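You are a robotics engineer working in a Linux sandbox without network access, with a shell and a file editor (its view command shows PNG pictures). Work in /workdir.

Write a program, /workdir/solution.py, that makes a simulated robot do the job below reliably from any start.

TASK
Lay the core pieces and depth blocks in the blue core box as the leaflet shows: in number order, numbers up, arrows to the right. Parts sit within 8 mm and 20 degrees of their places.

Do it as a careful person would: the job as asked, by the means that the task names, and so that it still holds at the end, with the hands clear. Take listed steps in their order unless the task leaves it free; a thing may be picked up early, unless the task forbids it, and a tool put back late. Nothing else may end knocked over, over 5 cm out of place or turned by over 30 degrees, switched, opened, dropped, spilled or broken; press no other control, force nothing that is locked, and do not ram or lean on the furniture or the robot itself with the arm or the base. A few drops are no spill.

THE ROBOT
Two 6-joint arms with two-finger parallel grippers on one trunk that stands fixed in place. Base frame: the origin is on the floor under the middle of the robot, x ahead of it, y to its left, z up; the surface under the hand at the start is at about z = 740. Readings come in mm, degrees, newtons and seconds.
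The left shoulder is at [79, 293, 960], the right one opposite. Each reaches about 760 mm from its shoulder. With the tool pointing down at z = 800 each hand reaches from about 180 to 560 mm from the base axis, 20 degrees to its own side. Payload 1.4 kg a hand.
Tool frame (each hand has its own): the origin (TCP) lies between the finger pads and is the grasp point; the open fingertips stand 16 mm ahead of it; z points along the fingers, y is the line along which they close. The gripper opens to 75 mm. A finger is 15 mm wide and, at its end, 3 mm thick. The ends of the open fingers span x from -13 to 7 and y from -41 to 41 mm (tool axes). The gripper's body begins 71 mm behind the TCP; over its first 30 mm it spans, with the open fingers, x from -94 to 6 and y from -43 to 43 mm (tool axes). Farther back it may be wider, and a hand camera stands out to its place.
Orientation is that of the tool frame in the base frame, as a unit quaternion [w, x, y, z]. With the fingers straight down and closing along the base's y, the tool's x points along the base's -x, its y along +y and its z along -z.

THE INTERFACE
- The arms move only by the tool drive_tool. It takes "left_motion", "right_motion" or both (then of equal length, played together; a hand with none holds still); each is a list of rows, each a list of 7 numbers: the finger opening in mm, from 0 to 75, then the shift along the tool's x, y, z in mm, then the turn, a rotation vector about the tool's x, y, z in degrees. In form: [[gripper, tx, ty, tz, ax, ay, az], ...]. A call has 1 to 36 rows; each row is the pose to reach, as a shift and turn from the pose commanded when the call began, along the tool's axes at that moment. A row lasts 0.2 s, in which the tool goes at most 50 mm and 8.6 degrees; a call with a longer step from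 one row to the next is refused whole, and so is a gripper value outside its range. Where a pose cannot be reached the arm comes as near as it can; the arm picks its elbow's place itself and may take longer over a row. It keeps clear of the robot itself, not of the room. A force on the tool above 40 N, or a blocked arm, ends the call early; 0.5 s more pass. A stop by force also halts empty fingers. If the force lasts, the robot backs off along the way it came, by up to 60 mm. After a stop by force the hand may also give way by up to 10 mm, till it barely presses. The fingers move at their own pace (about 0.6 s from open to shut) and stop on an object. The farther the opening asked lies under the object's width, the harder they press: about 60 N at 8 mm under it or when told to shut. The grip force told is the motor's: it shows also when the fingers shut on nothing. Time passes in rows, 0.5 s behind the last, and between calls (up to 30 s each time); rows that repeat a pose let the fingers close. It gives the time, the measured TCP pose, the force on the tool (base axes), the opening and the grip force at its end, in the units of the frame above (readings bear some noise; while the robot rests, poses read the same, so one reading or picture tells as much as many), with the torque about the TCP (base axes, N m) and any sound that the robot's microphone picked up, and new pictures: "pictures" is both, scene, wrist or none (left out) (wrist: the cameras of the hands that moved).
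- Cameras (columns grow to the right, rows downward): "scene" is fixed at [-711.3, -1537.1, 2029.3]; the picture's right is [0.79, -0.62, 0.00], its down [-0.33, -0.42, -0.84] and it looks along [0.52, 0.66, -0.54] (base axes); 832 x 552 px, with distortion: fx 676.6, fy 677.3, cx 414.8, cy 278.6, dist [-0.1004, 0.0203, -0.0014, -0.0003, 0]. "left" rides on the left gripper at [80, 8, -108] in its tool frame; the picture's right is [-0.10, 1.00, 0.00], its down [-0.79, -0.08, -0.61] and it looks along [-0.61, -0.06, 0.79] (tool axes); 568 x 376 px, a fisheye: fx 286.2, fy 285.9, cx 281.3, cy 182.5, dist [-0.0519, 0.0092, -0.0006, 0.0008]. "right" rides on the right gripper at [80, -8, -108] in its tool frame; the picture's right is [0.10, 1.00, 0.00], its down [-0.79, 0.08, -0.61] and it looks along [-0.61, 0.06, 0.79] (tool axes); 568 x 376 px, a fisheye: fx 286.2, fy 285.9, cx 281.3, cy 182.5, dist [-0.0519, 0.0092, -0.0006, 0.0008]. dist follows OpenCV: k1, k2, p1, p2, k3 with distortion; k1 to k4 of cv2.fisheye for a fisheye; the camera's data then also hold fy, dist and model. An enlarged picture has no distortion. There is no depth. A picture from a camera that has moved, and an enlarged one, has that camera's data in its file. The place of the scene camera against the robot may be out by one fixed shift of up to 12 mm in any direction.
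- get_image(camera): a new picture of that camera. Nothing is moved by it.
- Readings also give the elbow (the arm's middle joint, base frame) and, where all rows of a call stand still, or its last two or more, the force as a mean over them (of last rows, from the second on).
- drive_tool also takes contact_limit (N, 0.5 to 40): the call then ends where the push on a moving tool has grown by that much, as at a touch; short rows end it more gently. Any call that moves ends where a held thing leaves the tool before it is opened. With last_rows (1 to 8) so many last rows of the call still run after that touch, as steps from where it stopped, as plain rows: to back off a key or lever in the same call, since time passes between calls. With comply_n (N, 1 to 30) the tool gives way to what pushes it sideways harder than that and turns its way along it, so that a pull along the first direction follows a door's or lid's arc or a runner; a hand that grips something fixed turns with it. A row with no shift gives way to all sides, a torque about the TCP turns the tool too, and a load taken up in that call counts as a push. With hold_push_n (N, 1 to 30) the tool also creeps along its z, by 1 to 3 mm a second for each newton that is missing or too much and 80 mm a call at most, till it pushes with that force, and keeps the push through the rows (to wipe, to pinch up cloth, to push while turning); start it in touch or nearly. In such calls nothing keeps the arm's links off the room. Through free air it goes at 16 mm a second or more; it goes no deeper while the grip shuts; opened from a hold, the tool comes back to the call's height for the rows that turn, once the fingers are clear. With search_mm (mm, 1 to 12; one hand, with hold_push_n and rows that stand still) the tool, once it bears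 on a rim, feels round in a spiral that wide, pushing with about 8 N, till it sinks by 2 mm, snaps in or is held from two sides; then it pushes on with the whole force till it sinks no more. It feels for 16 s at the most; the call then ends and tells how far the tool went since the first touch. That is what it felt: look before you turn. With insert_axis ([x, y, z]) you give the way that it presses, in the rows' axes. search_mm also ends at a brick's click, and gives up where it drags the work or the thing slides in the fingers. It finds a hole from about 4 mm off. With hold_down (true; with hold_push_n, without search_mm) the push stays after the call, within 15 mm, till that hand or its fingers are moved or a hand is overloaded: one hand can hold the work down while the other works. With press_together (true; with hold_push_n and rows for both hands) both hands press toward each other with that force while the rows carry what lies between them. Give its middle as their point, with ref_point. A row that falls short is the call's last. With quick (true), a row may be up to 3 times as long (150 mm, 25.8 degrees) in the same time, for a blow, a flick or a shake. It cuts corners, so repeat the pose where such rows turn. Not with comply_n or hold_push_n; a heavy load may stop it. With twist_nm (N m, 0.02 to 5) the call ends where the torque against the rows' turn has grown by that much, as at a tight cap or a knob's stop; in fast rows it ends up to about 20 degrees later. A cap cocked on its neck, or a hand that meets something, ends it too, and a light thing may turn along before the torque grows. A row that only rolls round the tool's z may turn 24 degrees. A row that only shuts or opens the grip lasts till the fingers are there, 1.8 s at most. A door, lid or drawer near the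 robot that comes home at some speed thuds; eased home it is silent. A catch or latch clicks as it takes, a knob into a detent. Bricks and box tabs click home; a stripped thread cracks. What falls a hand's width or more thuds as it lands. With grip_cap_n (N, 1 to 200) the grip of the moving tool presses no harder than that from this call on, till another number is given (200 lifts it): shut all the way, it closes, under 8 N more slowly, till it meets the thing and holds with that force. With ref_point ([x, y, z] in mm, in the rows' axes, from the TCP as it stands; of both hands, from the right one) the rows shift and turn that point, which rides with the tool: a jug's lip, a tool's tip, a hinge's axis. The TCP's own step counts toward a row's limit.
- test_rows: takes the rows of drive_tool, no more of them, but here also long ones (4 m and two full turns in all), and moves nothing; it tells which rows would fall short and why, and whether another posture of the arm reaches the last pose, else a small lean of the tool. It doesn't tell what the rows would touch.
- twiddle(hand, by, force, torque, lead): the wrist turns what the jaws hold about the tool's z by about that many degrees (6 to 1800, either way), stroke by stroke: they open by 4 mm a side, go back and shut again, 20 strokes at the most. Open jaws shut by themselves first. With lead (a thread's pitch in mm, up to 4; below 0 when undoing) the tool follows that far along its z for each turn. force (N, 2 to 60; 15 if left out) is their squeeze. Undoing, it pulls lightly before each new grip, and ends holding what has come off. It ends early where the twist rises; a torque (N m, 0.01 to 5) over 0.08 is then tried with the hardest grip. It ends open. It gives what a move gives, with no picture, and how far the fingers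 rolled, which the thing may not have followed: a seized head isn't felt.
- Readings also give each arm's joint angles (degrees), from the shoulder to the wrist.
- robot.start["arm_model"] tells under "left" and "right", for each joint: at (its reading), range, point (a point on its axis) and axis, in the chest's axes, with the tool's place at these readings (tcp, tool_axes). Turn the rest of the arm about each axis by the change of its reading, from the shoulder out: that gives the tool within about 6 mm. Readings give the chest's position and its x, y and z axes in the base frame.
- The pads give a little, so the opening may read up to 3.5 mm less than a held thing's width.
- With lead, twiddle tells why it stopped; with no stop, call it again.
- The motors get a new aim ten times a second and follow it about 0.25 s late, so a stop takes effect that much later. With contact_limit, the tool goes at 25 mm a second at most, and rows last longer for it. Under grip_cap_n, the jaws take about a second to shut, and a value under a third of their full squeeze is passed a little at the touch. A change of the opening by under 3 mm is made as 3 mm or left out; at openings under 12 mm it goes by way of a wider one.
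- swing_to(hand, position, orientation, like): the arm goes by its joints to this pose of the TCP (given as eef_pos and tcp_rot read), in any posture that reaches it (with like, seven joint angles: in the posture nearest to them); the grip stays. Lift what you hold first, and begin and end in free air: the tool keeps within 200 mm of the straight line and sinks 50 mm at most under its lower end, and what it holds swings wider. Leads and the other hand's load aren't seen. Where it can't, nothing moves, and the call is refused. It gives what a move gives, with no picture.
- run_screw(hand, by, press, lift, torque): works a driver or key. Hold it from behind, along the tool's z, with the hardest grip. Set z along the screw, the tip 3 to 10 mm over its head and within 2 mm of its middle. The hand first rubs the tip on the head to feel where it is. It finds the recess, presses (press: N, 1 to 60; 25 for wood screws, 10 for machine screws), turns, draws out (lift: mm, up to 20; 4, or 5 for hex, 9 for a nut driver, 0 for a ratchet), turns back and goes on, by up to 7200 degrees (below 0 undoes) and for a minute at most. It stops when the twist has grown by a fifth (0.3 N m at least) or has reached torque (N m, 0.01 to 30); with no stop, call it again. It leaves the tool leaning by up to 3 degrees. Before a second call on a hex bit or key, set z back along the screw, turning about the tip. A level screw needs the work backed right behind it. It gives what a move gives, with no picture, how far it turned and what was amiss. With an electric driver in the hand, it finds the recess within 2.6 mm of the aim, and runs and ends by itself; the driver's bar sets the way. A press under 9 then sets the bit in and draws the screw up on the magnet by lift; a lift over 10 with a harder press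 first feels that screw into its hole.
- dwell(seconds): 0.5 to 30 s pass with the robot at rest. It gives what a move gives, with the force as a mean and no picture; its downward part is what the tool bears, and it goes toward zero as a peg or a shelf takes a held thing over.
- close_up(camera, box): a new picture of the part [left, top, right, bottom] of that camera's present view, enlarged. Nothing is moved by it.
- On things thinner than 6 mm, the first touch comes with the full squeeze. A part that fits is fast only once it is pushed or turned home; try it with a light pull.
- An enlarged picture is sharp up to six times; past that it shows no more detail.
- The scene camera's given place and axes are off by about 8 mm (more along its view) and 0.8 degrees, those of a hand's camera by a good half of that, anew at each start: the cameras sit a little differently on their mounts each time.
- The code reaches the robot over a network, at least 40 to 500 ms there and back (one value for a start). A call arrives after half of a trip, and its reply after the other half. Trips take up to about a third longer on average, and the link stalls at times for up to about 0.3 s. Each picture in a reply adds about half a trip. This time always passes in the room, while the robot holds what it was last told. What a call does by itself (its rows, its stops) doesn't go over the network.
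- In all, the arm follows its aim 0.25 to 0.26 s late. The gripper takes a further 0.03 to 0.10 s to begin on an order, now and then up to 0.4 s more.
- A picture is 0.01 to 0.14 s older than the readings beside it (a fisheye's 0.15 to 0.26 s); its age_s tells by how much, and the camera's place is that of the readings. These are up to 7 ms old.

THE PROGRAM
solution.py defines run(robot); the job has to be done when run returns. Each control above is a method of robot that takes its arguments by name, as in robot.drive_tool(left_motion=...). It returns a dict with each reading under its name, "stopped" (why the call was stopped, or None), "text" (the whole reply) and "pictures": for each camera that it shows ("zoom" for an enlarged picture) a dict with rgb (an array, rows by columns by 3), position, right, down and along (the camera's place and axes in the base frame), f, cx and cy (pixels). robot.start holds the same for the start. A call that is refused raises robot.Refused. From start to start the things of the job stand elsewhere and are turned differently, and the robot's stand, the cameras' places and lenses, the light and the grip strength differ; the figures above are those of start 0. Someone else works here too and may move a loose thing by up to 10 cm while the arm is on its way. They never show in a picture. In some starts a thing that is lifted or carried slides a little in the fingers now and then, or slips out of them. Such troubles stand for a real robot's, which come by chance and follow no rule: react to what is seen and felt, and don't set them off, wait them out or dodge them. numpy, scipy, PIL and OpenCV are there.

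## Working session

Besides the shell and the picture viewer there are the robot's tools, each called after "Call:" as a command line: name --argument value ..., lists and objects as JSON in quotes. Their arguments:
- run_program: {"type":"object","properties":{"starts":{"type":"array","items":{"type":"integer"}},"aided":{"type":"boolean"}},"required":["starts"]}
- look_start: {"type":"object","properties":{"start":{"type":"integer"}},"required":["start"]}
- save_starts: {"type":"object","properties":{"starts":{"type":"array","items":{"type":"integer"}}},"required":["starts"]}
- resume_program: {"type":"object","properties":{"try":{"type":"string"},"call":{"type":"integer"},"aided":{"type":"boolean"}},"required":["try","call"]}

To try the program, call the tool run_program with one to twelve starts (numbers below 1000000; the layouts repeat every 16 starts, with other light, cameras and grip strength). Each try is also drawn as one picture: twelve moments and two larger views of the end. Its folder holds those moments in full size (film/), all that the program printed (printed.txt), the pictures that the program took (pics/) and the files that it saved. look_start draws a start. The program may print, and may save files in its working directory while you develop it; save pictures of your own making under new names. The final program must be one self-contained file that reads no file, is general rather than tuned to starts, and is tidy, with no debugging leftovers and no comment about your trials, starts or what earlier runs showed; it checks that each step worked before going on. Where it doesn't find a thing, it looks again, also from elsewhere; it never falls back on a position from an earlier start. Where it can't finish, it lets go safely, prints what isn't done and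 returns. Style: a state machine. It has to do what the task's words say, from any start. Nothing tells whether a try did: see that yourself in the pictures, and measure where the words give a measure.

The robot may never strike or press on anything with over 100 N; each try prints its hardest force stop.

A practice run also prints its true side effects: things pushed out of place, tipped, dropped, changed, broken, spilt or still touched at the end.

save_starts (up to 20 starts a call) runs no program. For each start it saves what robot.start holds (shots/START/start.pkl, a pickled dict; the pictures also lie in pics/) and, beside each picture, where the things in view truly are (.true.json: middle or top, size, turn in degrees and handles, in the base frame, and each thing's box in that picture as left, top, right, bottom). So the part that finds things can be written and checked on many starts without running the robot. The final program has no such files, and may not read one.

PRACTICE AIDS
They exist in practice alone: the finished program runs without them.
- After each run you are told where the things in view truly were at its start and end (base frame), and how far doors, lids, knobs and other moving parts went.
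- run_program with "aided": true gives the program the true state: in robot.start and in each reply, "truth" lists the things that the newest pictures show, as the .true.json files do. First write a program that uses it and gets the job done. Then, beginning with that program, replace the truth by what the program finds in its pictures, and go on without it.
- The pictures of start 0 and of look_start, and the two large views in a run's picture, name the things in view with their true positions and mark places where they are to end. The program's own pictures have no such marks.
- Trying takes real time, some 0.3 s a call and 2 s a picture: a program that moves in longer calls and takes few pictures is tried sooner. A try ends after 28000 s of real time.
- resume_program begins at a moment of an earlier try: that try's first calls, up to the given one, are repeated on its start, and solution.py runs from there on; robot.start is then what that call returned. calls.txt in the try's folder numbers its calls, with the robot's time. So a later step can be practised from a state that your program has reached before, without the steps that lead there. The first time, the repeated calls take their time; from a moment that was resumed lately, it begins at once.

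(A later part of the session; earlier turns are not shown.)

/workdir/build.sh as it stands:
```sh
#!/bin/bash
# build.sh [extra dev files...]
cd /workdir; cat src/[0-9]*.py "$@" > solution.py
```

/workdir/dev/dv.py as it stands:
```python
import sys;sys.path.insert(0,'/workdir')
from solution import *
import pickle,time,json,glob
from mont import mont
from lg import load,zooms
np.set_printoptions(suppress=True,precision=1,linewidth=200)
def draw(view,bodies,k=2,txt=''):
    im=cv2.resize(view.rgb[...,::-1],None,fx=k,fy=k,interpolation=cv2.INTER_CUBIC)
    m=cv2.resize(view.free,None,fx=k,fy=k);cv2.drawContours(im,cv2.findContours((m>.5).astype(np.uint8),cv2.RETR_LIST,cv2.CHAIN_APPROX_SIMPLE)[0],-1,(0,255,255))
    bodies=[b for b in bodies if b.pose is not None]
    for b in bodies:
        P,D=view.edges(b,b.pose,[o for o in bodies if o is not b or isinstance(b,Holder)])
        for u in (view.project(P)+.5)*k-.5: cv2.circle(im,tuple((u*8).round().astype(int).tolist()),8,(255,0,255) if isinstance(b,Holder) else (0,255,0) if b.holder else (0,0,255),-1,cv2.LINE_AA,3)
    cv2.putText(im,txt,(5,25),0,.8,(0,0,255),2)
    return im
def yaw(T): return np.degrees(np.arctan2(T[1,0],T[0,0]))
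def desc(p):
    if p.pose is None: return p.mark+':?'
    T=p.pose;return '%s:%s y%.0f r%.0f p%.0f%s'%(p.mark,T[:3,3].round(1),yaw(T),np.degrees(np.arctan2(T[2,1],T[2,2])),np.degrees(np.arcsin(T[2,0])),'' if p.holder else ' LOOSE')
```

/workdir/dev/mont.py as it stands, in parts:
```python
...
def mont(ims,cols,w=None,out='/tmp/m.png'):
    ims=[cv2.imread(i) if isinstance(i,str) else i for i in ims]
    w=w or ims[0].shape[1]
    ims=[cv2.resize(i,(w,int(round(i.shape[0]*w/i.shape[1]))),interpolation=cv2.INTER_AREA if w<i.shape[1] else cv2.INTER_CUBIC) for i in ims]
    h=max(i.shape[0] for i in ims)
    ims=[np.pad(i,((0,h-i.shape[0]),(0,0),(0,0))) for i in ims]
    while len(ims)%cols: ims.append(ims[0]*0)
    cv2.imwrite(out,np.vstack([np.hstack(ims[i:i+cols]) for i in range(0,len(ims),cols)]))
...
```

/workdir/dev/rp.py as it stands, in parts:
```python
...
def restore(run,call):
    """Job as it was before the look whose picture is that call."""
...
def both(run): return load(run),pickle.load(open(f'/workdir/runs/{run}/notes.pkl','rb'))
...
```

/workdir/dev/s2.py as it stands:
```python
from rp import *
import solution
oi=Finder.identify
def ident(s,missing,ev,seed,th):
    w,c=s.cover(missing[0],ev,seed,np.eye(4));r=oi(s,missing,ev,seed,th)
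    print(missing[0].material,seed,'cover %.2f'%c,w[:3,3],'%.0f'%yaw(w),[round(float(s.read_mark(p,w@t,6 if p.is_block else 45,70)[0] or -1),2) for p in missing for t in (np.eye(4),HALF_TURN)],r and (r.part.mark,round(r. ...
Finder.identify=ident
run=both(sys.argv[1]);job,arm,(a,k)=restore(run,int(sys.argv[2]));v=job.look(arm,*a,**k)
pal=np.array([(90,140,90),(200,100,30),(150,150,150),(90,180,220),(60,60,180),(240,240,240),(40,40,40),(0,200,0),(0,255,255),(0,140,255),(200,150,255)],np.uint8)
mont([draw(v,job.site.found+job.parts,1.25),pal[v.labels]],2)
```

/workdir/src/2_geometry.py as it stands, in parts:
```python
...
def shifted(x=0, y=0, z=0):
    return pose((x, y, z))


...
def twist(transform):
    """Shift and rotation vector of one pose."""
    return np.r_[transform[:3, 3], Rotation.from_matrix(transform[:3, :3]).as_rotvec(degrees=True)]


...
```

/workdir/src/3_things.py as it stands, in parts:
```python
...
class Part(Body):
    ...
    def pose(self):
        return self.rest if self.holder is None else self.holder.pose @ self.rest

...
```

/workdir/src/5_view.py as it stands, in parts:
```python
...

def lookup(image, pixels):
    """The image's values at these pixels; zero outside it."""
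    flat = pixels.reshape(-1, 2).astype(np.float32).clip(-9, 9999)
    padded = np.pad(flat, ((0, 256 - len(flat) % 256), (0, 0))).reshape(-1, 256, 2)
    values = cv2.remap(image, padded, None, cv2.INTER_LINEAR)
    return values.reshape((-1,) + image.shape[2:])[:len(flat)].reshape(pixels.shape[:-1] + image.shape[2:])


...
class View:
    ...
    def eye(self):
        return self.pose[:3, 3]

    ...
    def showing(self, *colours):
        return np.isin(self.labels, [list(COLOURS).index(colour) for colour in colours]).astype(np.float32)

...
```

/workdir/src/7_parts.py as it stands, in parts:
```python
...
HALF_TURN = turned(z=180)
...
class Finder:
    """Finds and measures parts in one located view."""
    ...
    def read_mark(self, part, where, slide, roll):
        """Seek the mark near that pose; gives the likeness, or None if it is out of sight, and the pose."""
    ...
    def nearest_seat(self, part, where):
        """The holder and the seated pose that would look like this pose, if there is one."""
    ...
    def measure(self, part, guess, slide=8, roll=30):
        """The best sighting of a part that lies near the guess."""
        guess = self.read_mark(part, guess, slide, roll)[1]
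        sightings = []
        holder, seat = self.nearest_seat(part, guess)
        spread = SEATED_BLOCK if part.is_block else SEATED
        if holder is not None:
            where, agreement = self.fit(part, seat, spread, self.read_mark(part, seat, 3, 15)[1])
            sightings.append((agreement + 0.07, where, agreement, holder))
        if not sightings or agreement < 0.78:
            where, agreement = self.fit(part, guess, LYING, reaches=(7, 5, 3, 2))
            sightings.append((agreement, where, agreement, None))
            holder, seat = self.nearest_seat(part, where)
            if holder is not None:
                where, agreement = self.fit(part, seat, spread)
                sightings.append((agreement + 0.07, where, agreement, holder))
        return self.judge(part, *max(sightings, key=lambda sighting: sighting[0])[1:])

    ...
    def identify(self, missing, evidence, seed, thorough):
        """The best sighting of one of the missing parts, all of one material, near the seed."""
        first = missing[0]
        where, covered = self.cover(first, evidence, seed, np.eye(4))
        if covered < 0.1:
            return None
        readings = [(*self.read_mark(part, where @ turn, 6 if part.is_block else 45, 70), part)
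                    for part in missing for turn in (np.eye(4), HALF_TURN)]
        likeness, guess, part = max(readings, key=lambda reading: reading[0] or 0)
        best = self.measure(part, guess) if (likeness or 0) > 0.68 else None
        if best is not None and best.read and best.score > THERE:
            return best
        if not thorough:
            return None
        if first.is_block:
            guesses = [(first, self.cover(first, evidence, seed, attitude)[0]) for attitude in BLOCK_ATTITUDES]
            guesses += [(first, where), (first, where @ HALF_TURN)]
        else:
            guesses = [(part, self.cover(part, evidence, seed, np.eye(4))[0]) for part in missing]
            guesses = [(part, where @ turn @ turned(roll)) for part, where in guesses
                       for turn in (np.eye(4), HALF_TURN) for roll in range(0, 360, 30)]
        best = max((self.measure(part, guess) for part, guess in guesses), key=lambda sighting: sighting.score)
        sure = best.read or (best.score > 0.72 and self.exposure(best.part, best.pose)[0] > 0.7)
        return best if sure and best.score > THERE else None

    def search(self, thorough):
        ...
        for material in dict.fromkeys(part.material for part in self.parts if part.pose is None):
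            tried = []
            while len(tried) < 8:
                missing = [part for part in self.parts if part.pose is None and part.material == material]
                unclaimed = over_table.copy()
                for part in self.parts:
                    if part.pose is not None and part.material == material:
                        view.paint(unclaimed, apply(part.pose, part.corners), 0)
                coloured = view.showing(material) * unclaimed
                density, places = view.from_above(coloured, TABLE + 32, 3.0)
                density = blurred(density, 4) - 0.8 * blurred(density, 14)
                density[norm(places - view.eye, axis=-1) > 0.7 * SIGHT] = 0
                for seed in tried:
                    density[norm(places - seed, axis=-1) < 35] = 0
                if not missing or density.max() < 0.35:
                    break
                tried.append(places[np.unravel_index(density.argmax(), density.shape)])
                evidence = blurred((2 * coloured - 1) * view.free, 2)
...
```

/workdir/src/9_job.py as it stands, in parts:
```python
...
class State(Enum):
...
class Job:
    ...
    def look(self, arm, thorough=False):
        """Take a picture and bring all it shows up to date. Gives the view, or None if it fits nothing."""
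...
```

View /tmp/m.png

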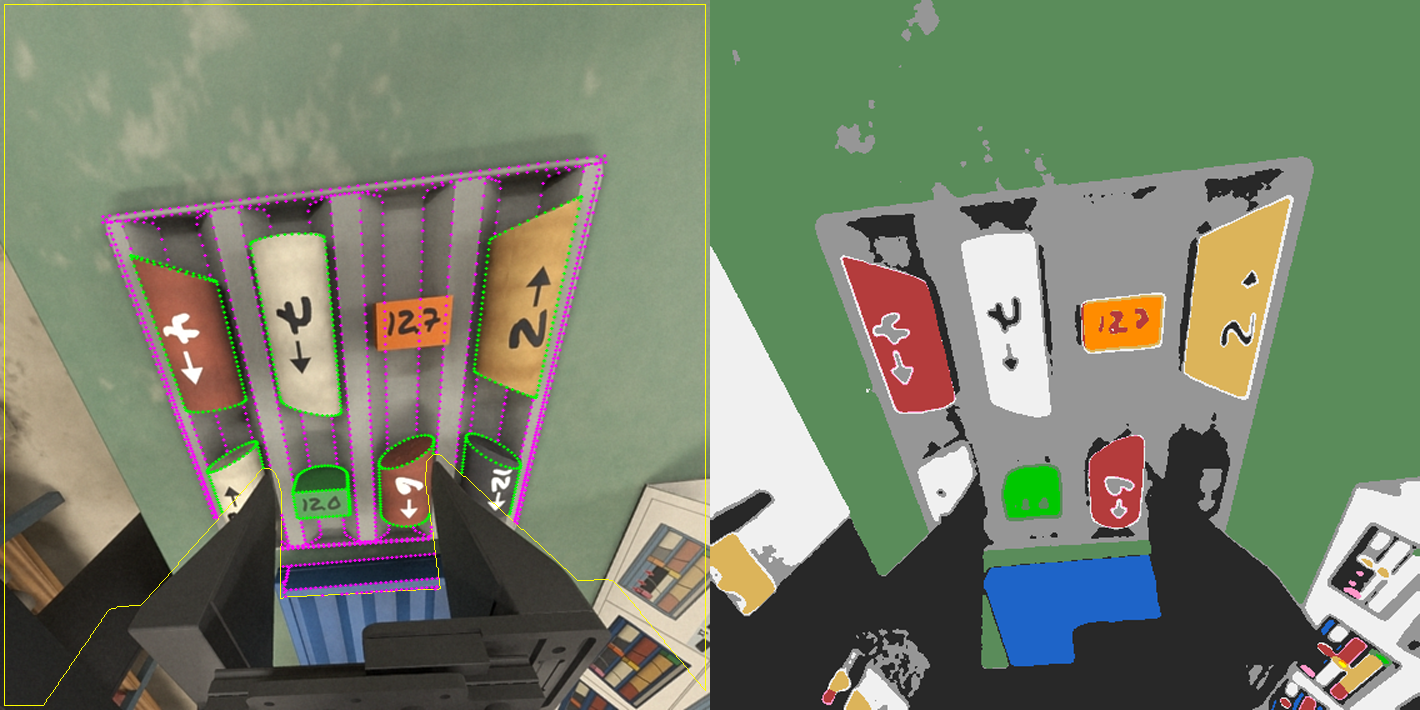

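```bash
cd /workdir; cat > dev/ed.py <<'E'
def sub(f,a,b,n=1):
    f='/workdir/src/'+f if '/' not in f else f
    s=open(f).read();assert s.count(a)>=1,(f,a);open(f,'w').write(s.replace(a,b) if n==0 else s.replace(a,b,n))
E
cd dev; python - <<'E'
from ed import sub
f='7_parts.py'
sub(f,'''        readings = [(*self.read_mark(part, where @ turn, 6 if part.is_block else 45, 70), part)
                    for part in missing for turn in (np.eye(4), HALF_TURN)]''','''        seats = [self.nearest_seat(first, shifted(*where[:3, 3] - holder.pose[:3, 3]) @ holder.pose)[1]
                 for holder in self.holders]
        starts = [where] + [seat for seat in seats if seat is not None][:1]
        readings = [(*self.read_mark(part, start @ turn, 8 if part.is_block else 45, 70), part)
                    for part in missing for start in starts for turn in (np.eye(4), HALF_TURN)]''')
sub(f,'''                coloured = view.showing(material) * unclaimed
''','''                coloured = filled(view.showing(material) * view.free) * unclaimed
''')
sub(f,'sightings.append((agreement + 0.07, where, agreement, holder))','sightings.append((agreement + 0.12, where, agreement, holder))',0)
sub('5_view.py','''def lookup(''','''def filled(mask):
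    """The mask with its cracks and holes closed."""
    closed = cv2.morphologyEx(mask.astype(np.uint8), cv2.MORPH_CLOSE, np.ones((5, 5)))
    outlines = cv2.findContours(closed, cv2.RETR_EXTERNAL, cv2.CHAIN_APPROX_SIMPLE)[0]
    return cv2.drawContours(closed, outlines, -1, 1, cv2.FILLED).astype(np.float32)


def lookup(''')
E
cd ..; ./build.sh dev/hook.py; cd dev; python s2.py 009_start6 13; python s2.py 009_start0 10
cd ..; cat > dev/stop.py <<'E'
STOP_AT = lambda job, st: st is State.CHOOSE and sum(job.tries.values()) >= 5
E
./build.sh dev/hook.py dev/stop.py
```

```text
sandstone [587.7 443.  766. ] cover 0.94 [588.7 431.  766. ] 88 [0.61, 0.44, 0.93, 0.62, 0.7, 0.43] ('2', np.float64(0.92))
mudstone [519.9 307.4 766. ] cover 0.46 [538.9 305.4 766. ] -50 [-1.0, -1.0, -1.0, -1.0] None
mudstone [523.  344.4 766. ] cover 0.39 [523.  318.4 766. ] -90 [0.61, 0.45, 0.93, 0.55] ('6', np.float64(0.98))
limestone [738.6 270.5 766. ] cover -0.08 [747.6 254.5 766. ] -98 [-1.0, -1.0] None
limestone [732.4 233.5 766. ] cover -0.10 [747.4 250.5 766. ] 82 [-1.0, -1.0] None
orange [523.  430.6 766. ] cover 0.52 [520.  431.6 766. ] 120 [0.11, 0.29] ('12.7', np.float64(0.96))
shale [393.7 483.  766. ] cover -0.49 [407.7 459.  766. ] 119 [0.27, 0.32] None
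green [395.1 215.4 766. ] cover 0.95 [397.1 214.4 766. ] -90 [0.92, 0.37] ('12.0', np.float64(0.95))
sandstone [536.7 301.6 766. ] cover 0.48 [533.7 316.6 766. ] 90 [-1.0, -1.0, -1.0, -1.0, -1.0, -1.0] None
sandstone [469.  344.7 766. ] cover -0.13 [474.  348.7 766. ] -4 [0.54, 0.57, 0.36, 0.36, 0.37, 0.38] None
mudstone [465.9 215.4 766. ] cover 0.42 [465.9 217.4 766. ] -90 [0.62, 0.5, 0.63, 0.48, 0.96, 0.54] ('6', np.float64(0.99))
mudstone [330.4 317.  766. ] cover 0.70 [330.4 331.  766. ] 88 [0.55, 0.91, 0.41, 0.64] ('4', np.float64(0.96))
limestone [327.3 212.3 766. ] cover 0.62 [328.3 222.3 766. ] 90 [0.5, 0.41, 0.67, 0.47, 0.92, 0.5] ('9', np.float64(0.97))
limestone [469.  335.5 766. ] cover 0.48 [443.  333.5 766. ] -2 [0.45, 0.54, 0.44, 0.59] None
limestone [398.2 304.7 766. ] cover 0.81 [397.2 330.7 766. ] -90 [0.93, -1.0, 0.64, -1.0] ('7', np.float64(0.98))
orange [465.9 320.1 766. ] cover -0.03 [467.9 323.1 766. ] 135 [0.11, 0.17] None
shale [530.6 218.5 766. ] cover 0.46 [530.6 203.5 766. ] 94 [0.43, 0.7, 0.42, 0.82] ('12', np.float64(0.94))
```

Call:
run_program --starts '[0]'

```text
start 0: the program ran to its end; ended at 273 s after 95 calls; force stops 0; side effects: none; picture: runs/010_start0/film.png
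truly, at the start (base frame, mm): core box middle [453.0, -58.0, 770.0], turned -87.0 degrees; green depth block middle [406.0, 217.0, 766.0], turned -90.0 degrees; sandstone core piece middle [474.0, -342.0, 765.0], turned -90.0 degrees; sandstone core piece middle [542.0, 331.0, 765.0], turned 90.0 degrees; sandstone core piece middle [338.0, -454.0, 765.0], turned -90.0 degrees; mudstone core piece middle [338.0, 337.0, 765.0], turned -90.0 degrees; mudstone core piece middle [542.0, -448.0, 765.0], turned 90.0 degrees; mudstone core piece middle [474.0, 222.0, 765.0], turned -90.0 degrees; yellow depth block middle [406.0, -337.0, 766.0], turned -90.0 degrees; limestone core piece middle [406.0, 330.0, 765.0], turned -90.0 degrees; limestone core piece middle [474.0, -450.0, 765.0], turned -90.0 degrees; limestone core piece middle [338.0, 221.0, 765.0], turned 90.0 degrees; shale core piece middle [542.0, -333.0, 765.0], turned -90.0 degrees; orange depth block middle [474.0, 333.0, 766.0], turned -90.0 degrees; shale core piece middle [338.0, -332.0, 765.0], turned 90.0 degrees; shale core piece middle [542.0, 222.0, 765.0], turned -90.0 degrees
truly, at the end (base frame, mm): core box middle [454.0, -58.0, 770.0], turned -87.0 degrees; green depth block middle [516.0, 98.0, 770.0], turned -86.0 degrees; sandstone core piece middle [520.0, 48.0, 769.0], turned -87.0 degrees; sandstone core piece middle [525.0, -24.0, 769.0], turned -87.0 degrees; sandstone core piece middle [338.0, -454.0, 765.0], turned -90.0 degrees; mudstone core piece middle [338.0, 337.0, 765.0], turned -90.0 degrees; mudstone core piece middle [542.0, -448.0, 765.0], turned 90.0 degrees; mudstone core piece middle [474.0, 222.0, 765.0], turned -90.0 degrees; yellow depth block middle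 [406.0, -337.0, 766.0], turned -90.0 degrees; limestone core piece middle [406.0, 330.0, 765.0], turned -90.0 degrees; limestone core piece middle [474.0, -450.0, 765.0], turned -90.0 degrees; limestone core piece middle [338.0, 221.0, 765.0], turned 90.0 degrees; shale core piece middle [542.0, -333.0, 765.0], turned -90.0 degrees; orange depth block middle [474.0, 333.0, 766.0], turned -90.0 degrees; shale core piece middle [338.0, -332.0, 765.0], turned 90.0 degrees; shale core piece middle [542.0, 222.0, 765.0], turned -90.0 degrees
 F [0.5, 0.2, 0.0] (0.0s)
   look 79 left [0.92] [ 0.2  0.  -0.2] 0.2s  
79 t=228 RELEASE>CHOOSE 2:[379.   -9.  769.4] y94 r-1 p0 off [-0.5 -0.   0.1 -0.8 -0.   0.1] (0.2s)
79 t=228 CHOOSE>APPROACH 2:[379.   -9.  769.4] y94 r-1 p0 | right cost 1.9 HOME -> [516. -19. 769.] tool z [-4. -0.] -> [5. 0.] x (np.float64(-1.0), np.float64(1.0)) (0.0s)
   look 83 right [0.95] [-0.  -0.4  0.1] 0.2s  12.0:[508.8  98.8 769.3] y-86 r1 p-1
87 t=254 GRASP>CARRY gap 41.8 grip change [ 0.2 -0.   1.  -0.2  0.  -0. ] F [0.1, 0.5, 0.3] (0.0s)
   look 90 right [0.94] [-1.1  0.4 -0.8] 0.2s  
90 t=264 CARRY>LOWER gap 41.8 grip change [-1.5 -0.   1.2  0.5 -0.2 -0.3] berth [5.8 2.3] (0.2s)
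92 t=269 LOWER>RELEASE miss [-0.4 -0.3  0.5  0.  -0.2  0. ] F [-2.5, -1.3, -2.1] (0.0s)
   look 95 right [0.95] [-0.3  0.1 -0.6] 0.3s  
95 t=273 RELEASE>CHOOSE 2:[517.7 -22.9 770.4] y-87 r-1 p1 LOOSE off [ 1.4  1.3  1.1 -1.3 -0.9 -0.6] (0.3s)
12.0:[508.9 100.7 769.3] y-86 r2 p-1 [-0.3 -0.1  0.   1.8  1.   0.6]
1:[512.4  54.9 770.5] y-86 r-0 p0 LOOSE [ 0.5  0.7  1.2 -0.  -0.2  0.1]
2:[517.7 -22.9 770.4] y-87 r-1 p1 LOOSE [ 1.4  1.3  1.1 -1.3 -0.9 -0.6]
3:[ 334.7 -451.1  765. ] y-90 r1 p0 [ 336.7 -207.1   -4.3    0.9   -0.1   -3.1]
4:[329.9 335.  764.9] y-90 r-1 p0 [-524.8 -164.7   -4.4   -1.5    0.    -3.1]
5:[ 538.5 -452.3  765. ] y90 r-0 p0 [523.7  64.4  -4.3   0.   -0.6 176.9]
6:[466.5 218.2 765. ] y-90 r-1 p-0 [-222.9   32.7   -4.3   -0.8    0.    -3.1]
12.4:[ 401.9 -334.6  765.1] y-90 r-0 p-0 [281.7 -65.   -4.2  -0.4   0.2  -3.4]
7:[397.9 335.2 765. ] y-90 r1 p-0 [-447.4  -28.8   -4.3    0.9   -0.    -3. ]
8:[ 470.6 -450.2  765. ] y-90 r-0 p0 [260.6  -3.3  -4.3  -0.3  -0.   -3.1]
9:[330.5 217.4 765. ] y90 r-1 p0 [-151.9  -35.1   -4.3    0.    -1.7  176.9]
10:[ 537.9 -333.7  765. ] y-90 r-0 p0 [342.3 138.8  -4.3  -0.1  -0.   -3.1]
12.7:[465.9 335.9 764.9] y-90 r-0 p-0 [-374.7  107.1   -4.4   -0.2    0.1   -3.2]
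11:[ 333.9 -335.1  765. ] y90 r-1 p-0 [230.5 -64.9  -4.3  -0.1  -1.9 176.9]
12:[534.6 219.9 765. ] y-90 r-1 p0 [-383.5  168.7   -4.3   -1.5    0.    -3.1]
12.9:[ 402.7 -452.6  765. ] y-90 r-0 p-1 [238.6  -3.3  -4.3  -0.2   1.2  -3.1]
[(array([446.7, -57.2]), np.float64(-86.6)), (array([432.2, 276.1]), np.float64(-89.7)), (array([ 436.3, -394.8]), np.float64(-89.7))]
[array([-0.2,  0.8,  0.5,  1.9,  0.4,  1.3,  2.1,  0.7, -1.7, -0.1, -1. , -1. , -1.7, -7.6, -0.1, -0.2, -0.5]), array([ 0.1,  1. ,  0.1,  0.7, -0.5,  0.9, -1.3, -1.7, -2. , -0.1, -1. , -1.2,  0.8,  2.4, -0. , -0.1, -0.4])]
```

```bash
cd /workdir; cut -c1-260 runs/010_start0/printed.txt | head -60; cd dev; python rp.py 010_start0 $(grep look ../runs/010_start0/printed.txt | awk '$2>25{print $2}' | head -6)
```

```text
   look 10 left [0.71, 0.72] [ 0.1  0.7 -0.4] 1.5s  12.0:[396.9 214.3 765. ] y-90 r-0 p-0; 4:[329.  330.5 765. ] y-90 r2 p-0; 6:[465.  214.4 765. ] y-90 r0 p0; 7:[397.1 330.5 765. ] y-90 r0 p-0; 9:[328.9 214.3 765. ] y90 r-1 p0; 12:[532.9 214.2 765. ] y-90 r-1
   look 12 left [0.84] [ 0.4 -0.5 -0.6] 0.6s  2:[532.1 331.3 765. ] y90 r0 p-0; 12.7:[464.2 330.9 765. ] y-90 r0 p-0
   look 22 right [0.9, 0.72] [0.1 0.4 0.4] 1.5s  1:[ 468.9 -337.1  765. ] y-90 r-0 p-0; 3:[ 333.3 -453.8  765. ] y-90 r1 p-0; 5:[ 537.2 -452.9  765. ] y90 r-0 p0; 12.4:[ 400.9 -337.5  765. ] y-89 r-0 p-0; 8:[ 469.4 -453.2  765. ] y-90 r-0 p0; 10:[ 536.8 -336.7
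   look 24 right [0.94, 0.85] [ 0.1 -0.6  0.4] 0.4s  11:[ 332.7 -338.   765. ] y90 r-1 p0
24 t=67 SURVEY>CHOOSE  (5.5s)
24 t=67 CHOOSE>APPROACH 12.0:[398.3 218.  765. ] y-90 r-0 p-1 | left cost 0.8 HOME -> [508. 100. 769.] tool z [-0. -0.] -> [ 0. -1.] x (np.float64(-1.0), np.float64(-1.0)) (0.0s)
   look 27 left [0.82, 0.8] [0.2 0.4 0.4] 0.3s  
30 t=89 GRASP>CARRY gap 41.2 grip change [ 0.9 -0.   0.2 -0.1  0.1  0. ] F [-1.7, -0.4, 0.8] (0.0s)
   look 32 left [0.93, 0.78] [-0.5  0.5 -0.4] 0.2s  
32 t=95 CARRY>LOWER gap 41.2 grip change [ 0.6  0.3  0.8 -0.3 -0.3 -0.1] berth [2.8 0. ] (0.3s)
34 t=100 LOWER>RELEASE miss [ 0.5 -0.8  0.2  0.1  0.2  0.1] F [-2.8, 1.5, 1.8] (0.0s)
   look 37 left [0.92, 0.78] [-0.6 -0.4 -0.9] 0.2s  
37 t=104 RELEASE>CHOOSE 12.0:[508.   97.7 769.3] y-87 r2 p0 off [ 1.5 -0.1  0.   2.  -0.4 -0.3] (0.2s)
37 t=104 CHOOSE>APPROACH 1:[ 469.1 -337.4  765. ] y-90 r0 p0 | right cost 9.3 relay -> [376.  25. 769.] tool z [-0. -0.] -> [0. 0.] x (np.float64(1.0), np.float64(-1.0)) (0.6s)
   look 41 right [0.64, 0.78] [-0.1  0.  -0.1] 0.4s  
43 t=129 GRASP>CARRY gap 41.5 grip change [ 0.3  0.  -0.3  0.   0.2  0. ] F [-0.1, 0.0, 2.4] (0.0s)
   look 46 right [0.94] [-0.2 -0.2 -0.7] 0.2s  
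46 t=140 CARRY>LOWER gap 41.5 grip change [ 0.3 -0.   0.3 -0.1 -0.4  0.2] berth [0. 0.] (0.2s)
48 t=145 LOWER>RELEASE miss [ 0.   0.   0.1  0.1 -0.1  0.3] F [-2.4, -1.7, -0.2] (0.0s)
   look 51 right [0.93, 0.82] [-0.3  0.  -0.5] 0.2s  
51 t=148 RELEASE>CHOOSE 1:[376.5  26.9 769.3] y94 r1 p-0 off [ 0.8 -0.2  0.   1.1  0.   0.1] (0.2s)
51 t=148 CHOOSE>APPROACH 1:[376.5  26.9 769.3] y94 r1 p-0 | left cost 4.0 HOME -> [511.  57. 769.] tool z [-4.  8.] -> [ 3. -8.] x (np.float64(1.0), np.float64(-1.0)) (0.7s)
   look 56 left [0.94, 0.81] [ 1.  -0.2 -0.1] 0.2s  
58 t=173 GRASP>CARRY gap 41.8 grip change [-0.3  0.  -0.3  0.1  0.1  0. ] F [1.7, -1.3, 0.7] (0.0s)
   look 61 left [0.95, 0.73] [-1.6 -0.7 -0.9] 0.2s  
61 t=184 CARRY>LOWER gap 41.8 grip change [-1.3  0.4 -0.   0.3 -0.7  0.4] berth [5. 2.] (0.2s)
64 t=190 LOWER>RELEASE miss [ 0.5 -0.3 -0.3 -0.4 -0.2 -0.1] F [0.3, -0.6, 0.6] (0.0s)
   look 67 left [0.95, 0.7] [-1.5 -0.2 -0.6] 0.2s  12.0:[508.  100.5 772.2] y-86 r0 p-7 LOOSE
67 t=194 RELEASE>CHOOSE 1:[511.6  53.8 769.3] y-87 r-1 p-0 off [ 1.5  0.3  0.  -1.2  0.   0. ] (0.2s)
67 t=194 CHOOSE>APPROACH 2:[533.8 334.  765. ] y90 r-0 p0 | left cost 7.6 relay -> [379.  -9. 769.] tool z [-0. -0.] -> [-0. -0.] x (np.float64(1.0), np.float64(1.0)) (0.7s)
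   look 70 left [0.84] [-0.  -0.2  0.3] 0.3s  
72 t=212 GRASP>CARRY gap 41.6 grip change [-0.1  0.   0.8  0.2  0.1 -0. ] F [2.8, -0.5, 1.2] (0.0s)
   look 74 left [0.88] [-0.5 -0.2 -0.1] 0.2s  
74 t=219 CARRY>LOWER gap 41.6 grip change [-1.3  0.1  1.4 -0.2 -0.4  0.7] berth [-0. -0.] (0.2s)
76 t=224 LOWER>RELEASE miss [-0.7  0.1  0.8  0.2 -0.1 -0.1] F [0.5, 0.2, 0.0] (0.0s)
   look 79 left [0.92] [ 0.2  0.  -0.2] 0.2s  
79 t=228 RELEASE>CHOOSE 2:[379.   -9.  769.4] y94 r-1 p0 off [-0.5 -0.   0.1 -0.8 -0.   0.1] (0.2s)
79 t=228 CHOOSE>APPROACH 2:[379.   -9.  769.4] y94 r-1 p0 | right cost 1.9 HOME -> [516. -19. 769.] tool z [-4. -0.] -> [5. 0.] x (np.float64(-1.0), np.float64(1.0)) (0.0s)
   look 83 right [0.95] [-0.  -0.4  0.1] 0.2s  12.0:[508.8  98.8 769.3] y-86 r1 p-1
87 t=254 GRASP>CARRY gap 41.8 grip change [ 0.2 -0.   1.  -0.2  0.  -0. ] F [0.1, 0.5, 0.3] (0.0s)
   look 90 right [0.94] [-1.1  0.4 -0.8] 0.2s  
90 t=264 CARRY>LOWER gap 41.8 grip change [-1.5 -0.   1.2  0.5 -0.2 -0.3] berth [5.8 2.3] (0.2s)
92 t=269 LOWER>RELEASE miss [-0.4 -0.3  0.5  0.  -0.2  0. ] F [-2.5, -1.3, -2.1] (0.0s)
   look 95 right [0.95] [-0.3  0.1 -0.6] 0.3s  
95 t=273 RELEASE>CHOOSE 2:[517.7 -22.9 770.4] y-87 r-1 p1 LOOSE off [ 1.4  1.3  1.1 -1.3 -0.9 -0.6] (0.3s)
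12.0:[508.9 100.7 769.3] y-86 r2 p-1 [-0.3 -0.1  0.   1.8  1.   0.6]
1:[512.4  54.9 770.5] y-86 r-0 p0 LOOSE [ 0.5  0.7  1.2 -0.  -0.2  0.1]
2:[517.7 -22.9 770.4] y-87 r-1 p1 LOOSE [ 1.4  1.3  1.1 -1.3 -0.9 -0.6]
3:[ 334.7 -451.1  765. ] y-90 r1 p0 [ 336.7 -207.1   -4.3    0.9   -0.1   -3.1]
4:[329.9 335.  764.9] y-90 r-1 p0 [-524.8 -164.7   -4.4   -1.5    0.    -3.1]
5:[ 538.5 -452.3  765. ] y90 r-0 p0 [523.7  64.4  -4.3   0.   -0.6 176.9]
6:[466.5 218.2 765. ] y-90 r-1 p-0 [-222.9   32.7   -4.3   -0.8    0.    -3.1]
12.4:[ 401.9 -334.6  765.1] y-90 r-0 p-0 [281.7 -65.   -4.2  -0.4   0.2  -3.4]
7:[397.9 335.2 765. ] y-90 r1 p-0 [-447.4  -28.8   -4.3    0.9   -0.    -3. ]
8:[ 470.6 -450.2  765. ] y-90 r-0 p0 [260.6  -3.3  -4.3  -0.3  -0.   -3.1]
9:[330.5 217.4 765. ] y90 r-1 p0 [-151.9  -35.1   -4.3    0.    -1.7  176.9]
10:[ 537.9 -333.7  765. ] y-90 r-0 p0 [342.3 138.8  -4.3  -0.1  -0.   -3.1]
12.7:[465.9 335.9 764.9] y-90 r-0 p-0 [-374.7  107.1   -4.4   -0.2    0.1   -3.2]
11:[ 333.9 -335.1  765. ] y90 r-1 p-0 [230.5 -64.9  -4.3  -0.1  -1.9 176.9]
12:[534.6 219.9 765. ] y-90 r-1 p0 [-383.5  168.7   -4.3   -1.5    0.    -3.1]
27 [0.82, 0.8] 0.4s 12.0:[398.2 216.7 765. ] y-90 r0 p1; 2:[533.6 333.1 765. ] y90 r-0 p0; 6:[466.1 217.5 765. ] y-90 r-1 p-0; 7:[397.6 333.4 765. ] y-90 r-0 p0; 9:[330.2 216.9 765. ] y90 r-1 p0; 12:[534.1 217.7 764.9] y-90 r-2 p-0
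32 [0.93, 0.78] 0.2s 12.0:[507.4 101.2 826.4] y-87 r0 p1 LOOSE; 9:[330.2 216.6 765. ] y90 r-1 p0; 12:[534.3 217.7 765. ] y-90 r0 p-0
37 [0.92, 0.78] 0.3s 12.0:[508.   97.7 769.3] y-87 r2 p0; 6:[466.3 217.3 765. ] y-90 r-1 p-0; 9:[330.3 216.6 765. ] y90 r-1 p0; 12:[534.3 217.6 765. ] y-90 r-0 p-0
41 [0.64, 0.78] 0.3s 1:[ 469.2 -335.2  765. ] y-90 r-0 p-0; 3:[ 333.8 -451.8  765. ] y-90 r1 p0; 12.4:[ 401.1 -335.3  765.1] y-90 r-0 p-0; 8:[ 469.8 -451.   765. ] y-90 r-0 p0; 10:[ 537.1 -334.5  765. ] y-90 r-0 p0; 11:[ 333.2 -335.7  765. ] y90 r-1 p-0
46 [0.94] 0.2s 12.0:[508.   98.8 769.2] y-87 r1 p-0; 1:[375.4  27.5 820. ] y93 r-0 p-1 LOOSE
51 [0.93, 0.82] 0.2s 12.0:[508.   98.7 769.2] y-87 r1 p-0; 1:[376.5  26.9 769.3] y94 r1 p-0
```

View /tmp/m.png

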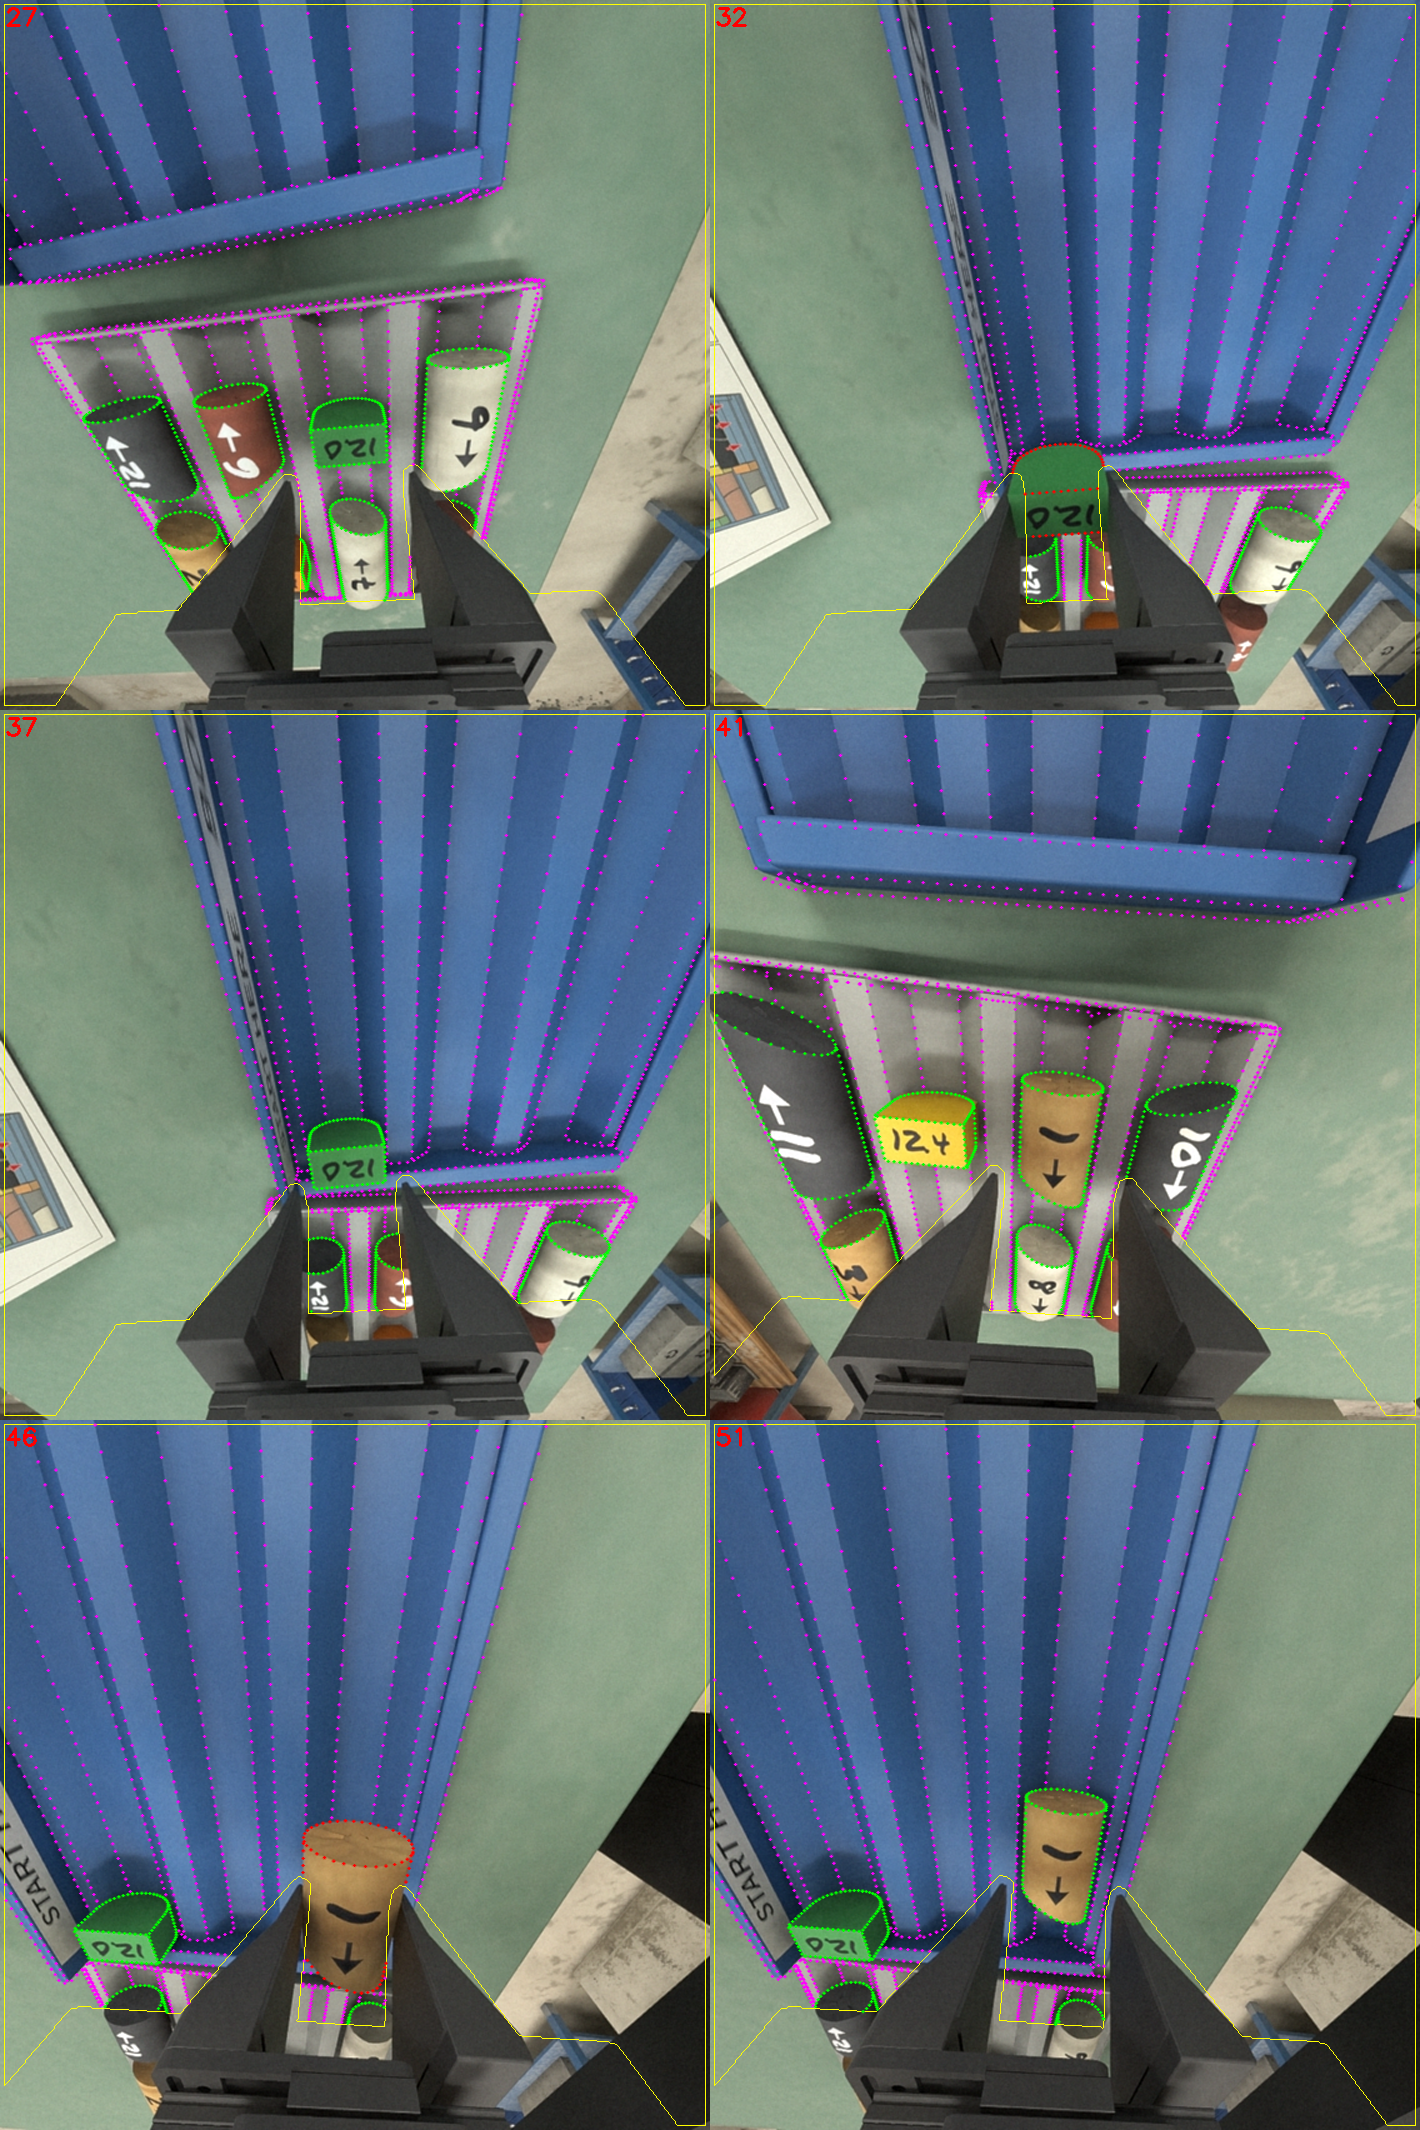

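```bash
cd /workdir/dev; cat > s3.py <<'E'
from rp import *
of=Finder.fit
def fit(s,part,guess,spread,*a,**k):
    w,g=of(s,part,guess,spread,*a,**k);print('  fit',part.mark,spread[1],'%.2f'%g,twist(inv(s.holders[0].pose)@w));return w,g
Finder.fit=fit
run=both(sys.argv[1]);ims=[]
for c in sys.argv[2:]:
    job,arm,(a,k)=restore(run,int(c));v=job.look(arm,*a,**k);im=draw(v,job.site.found+job.parts,3,c);ims.append(im[700:1500,300:1400])
mont(ims,2,800)
E
python s3.py 010_start0 61 67 90 95
```

```text
  fit 1 1.5 0.92 [-111.    69.2   81.1   -0.5    0.1    0.5]
  fit 12.0 0.5 0.74 [-151.9   71.6   29.3    1.9   -0.1   -0.1]
  fit 12.0 8 0.93 [-153.8   71.    32.2    0.4    6.6    0.3]
  fit 12.0 0.5 0.70 [-154.4   71.5   29.3    1.5   -0.1   -1.3]
  fit 1 0.3 0.87 [-106.9   71.9   29.3   -1.2    0.     0. ]
  fit 2 1.5 0.91 [-33.9  68.8  83.4  -0.1  -0.5   0.2]
  fit 12.0 0.5 0.91 [-152.8   71.6   29.4    1.7    1.1    0.7]
  fit 1 0.3 0.62 [-106.9   71.7   29.3   -2.3    0.    -0. ]
  fit 1 8 0.92 [-107.1   72.3   30.5   -0.1    0.3    0.1]
  fit 1 0.3 0.61 [-106.9   71.7   29.3   -2.3    0.    -0. ]
  fit 12.0 0.5 0.89 [-153.8   71.5   29.3    1.8    1.     0.6]
  fit 1 0.3 0.67 [-107.9   71.8   29.3   -1.8    0.    -0. ]
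  fit 1 8 0.92 [-107.9   72.3   30.5   -0.    -0.2    0.1]
  fit 1 0.3 0.67 [-107.9   71.8   29.3   -1.8    0.    -0. ]
  fit 2 0.3 0.37 [-29.2  71.6  29.3  -5.2  -0.    0. ]
  fit 2 8 0.91 [-30.   72.9  30.4  -1.3  -0.9  -0.6]
  fit 2 0.3 0.38 [-29.2  71.6  29.3  -5.2  -0.    0. ]
```

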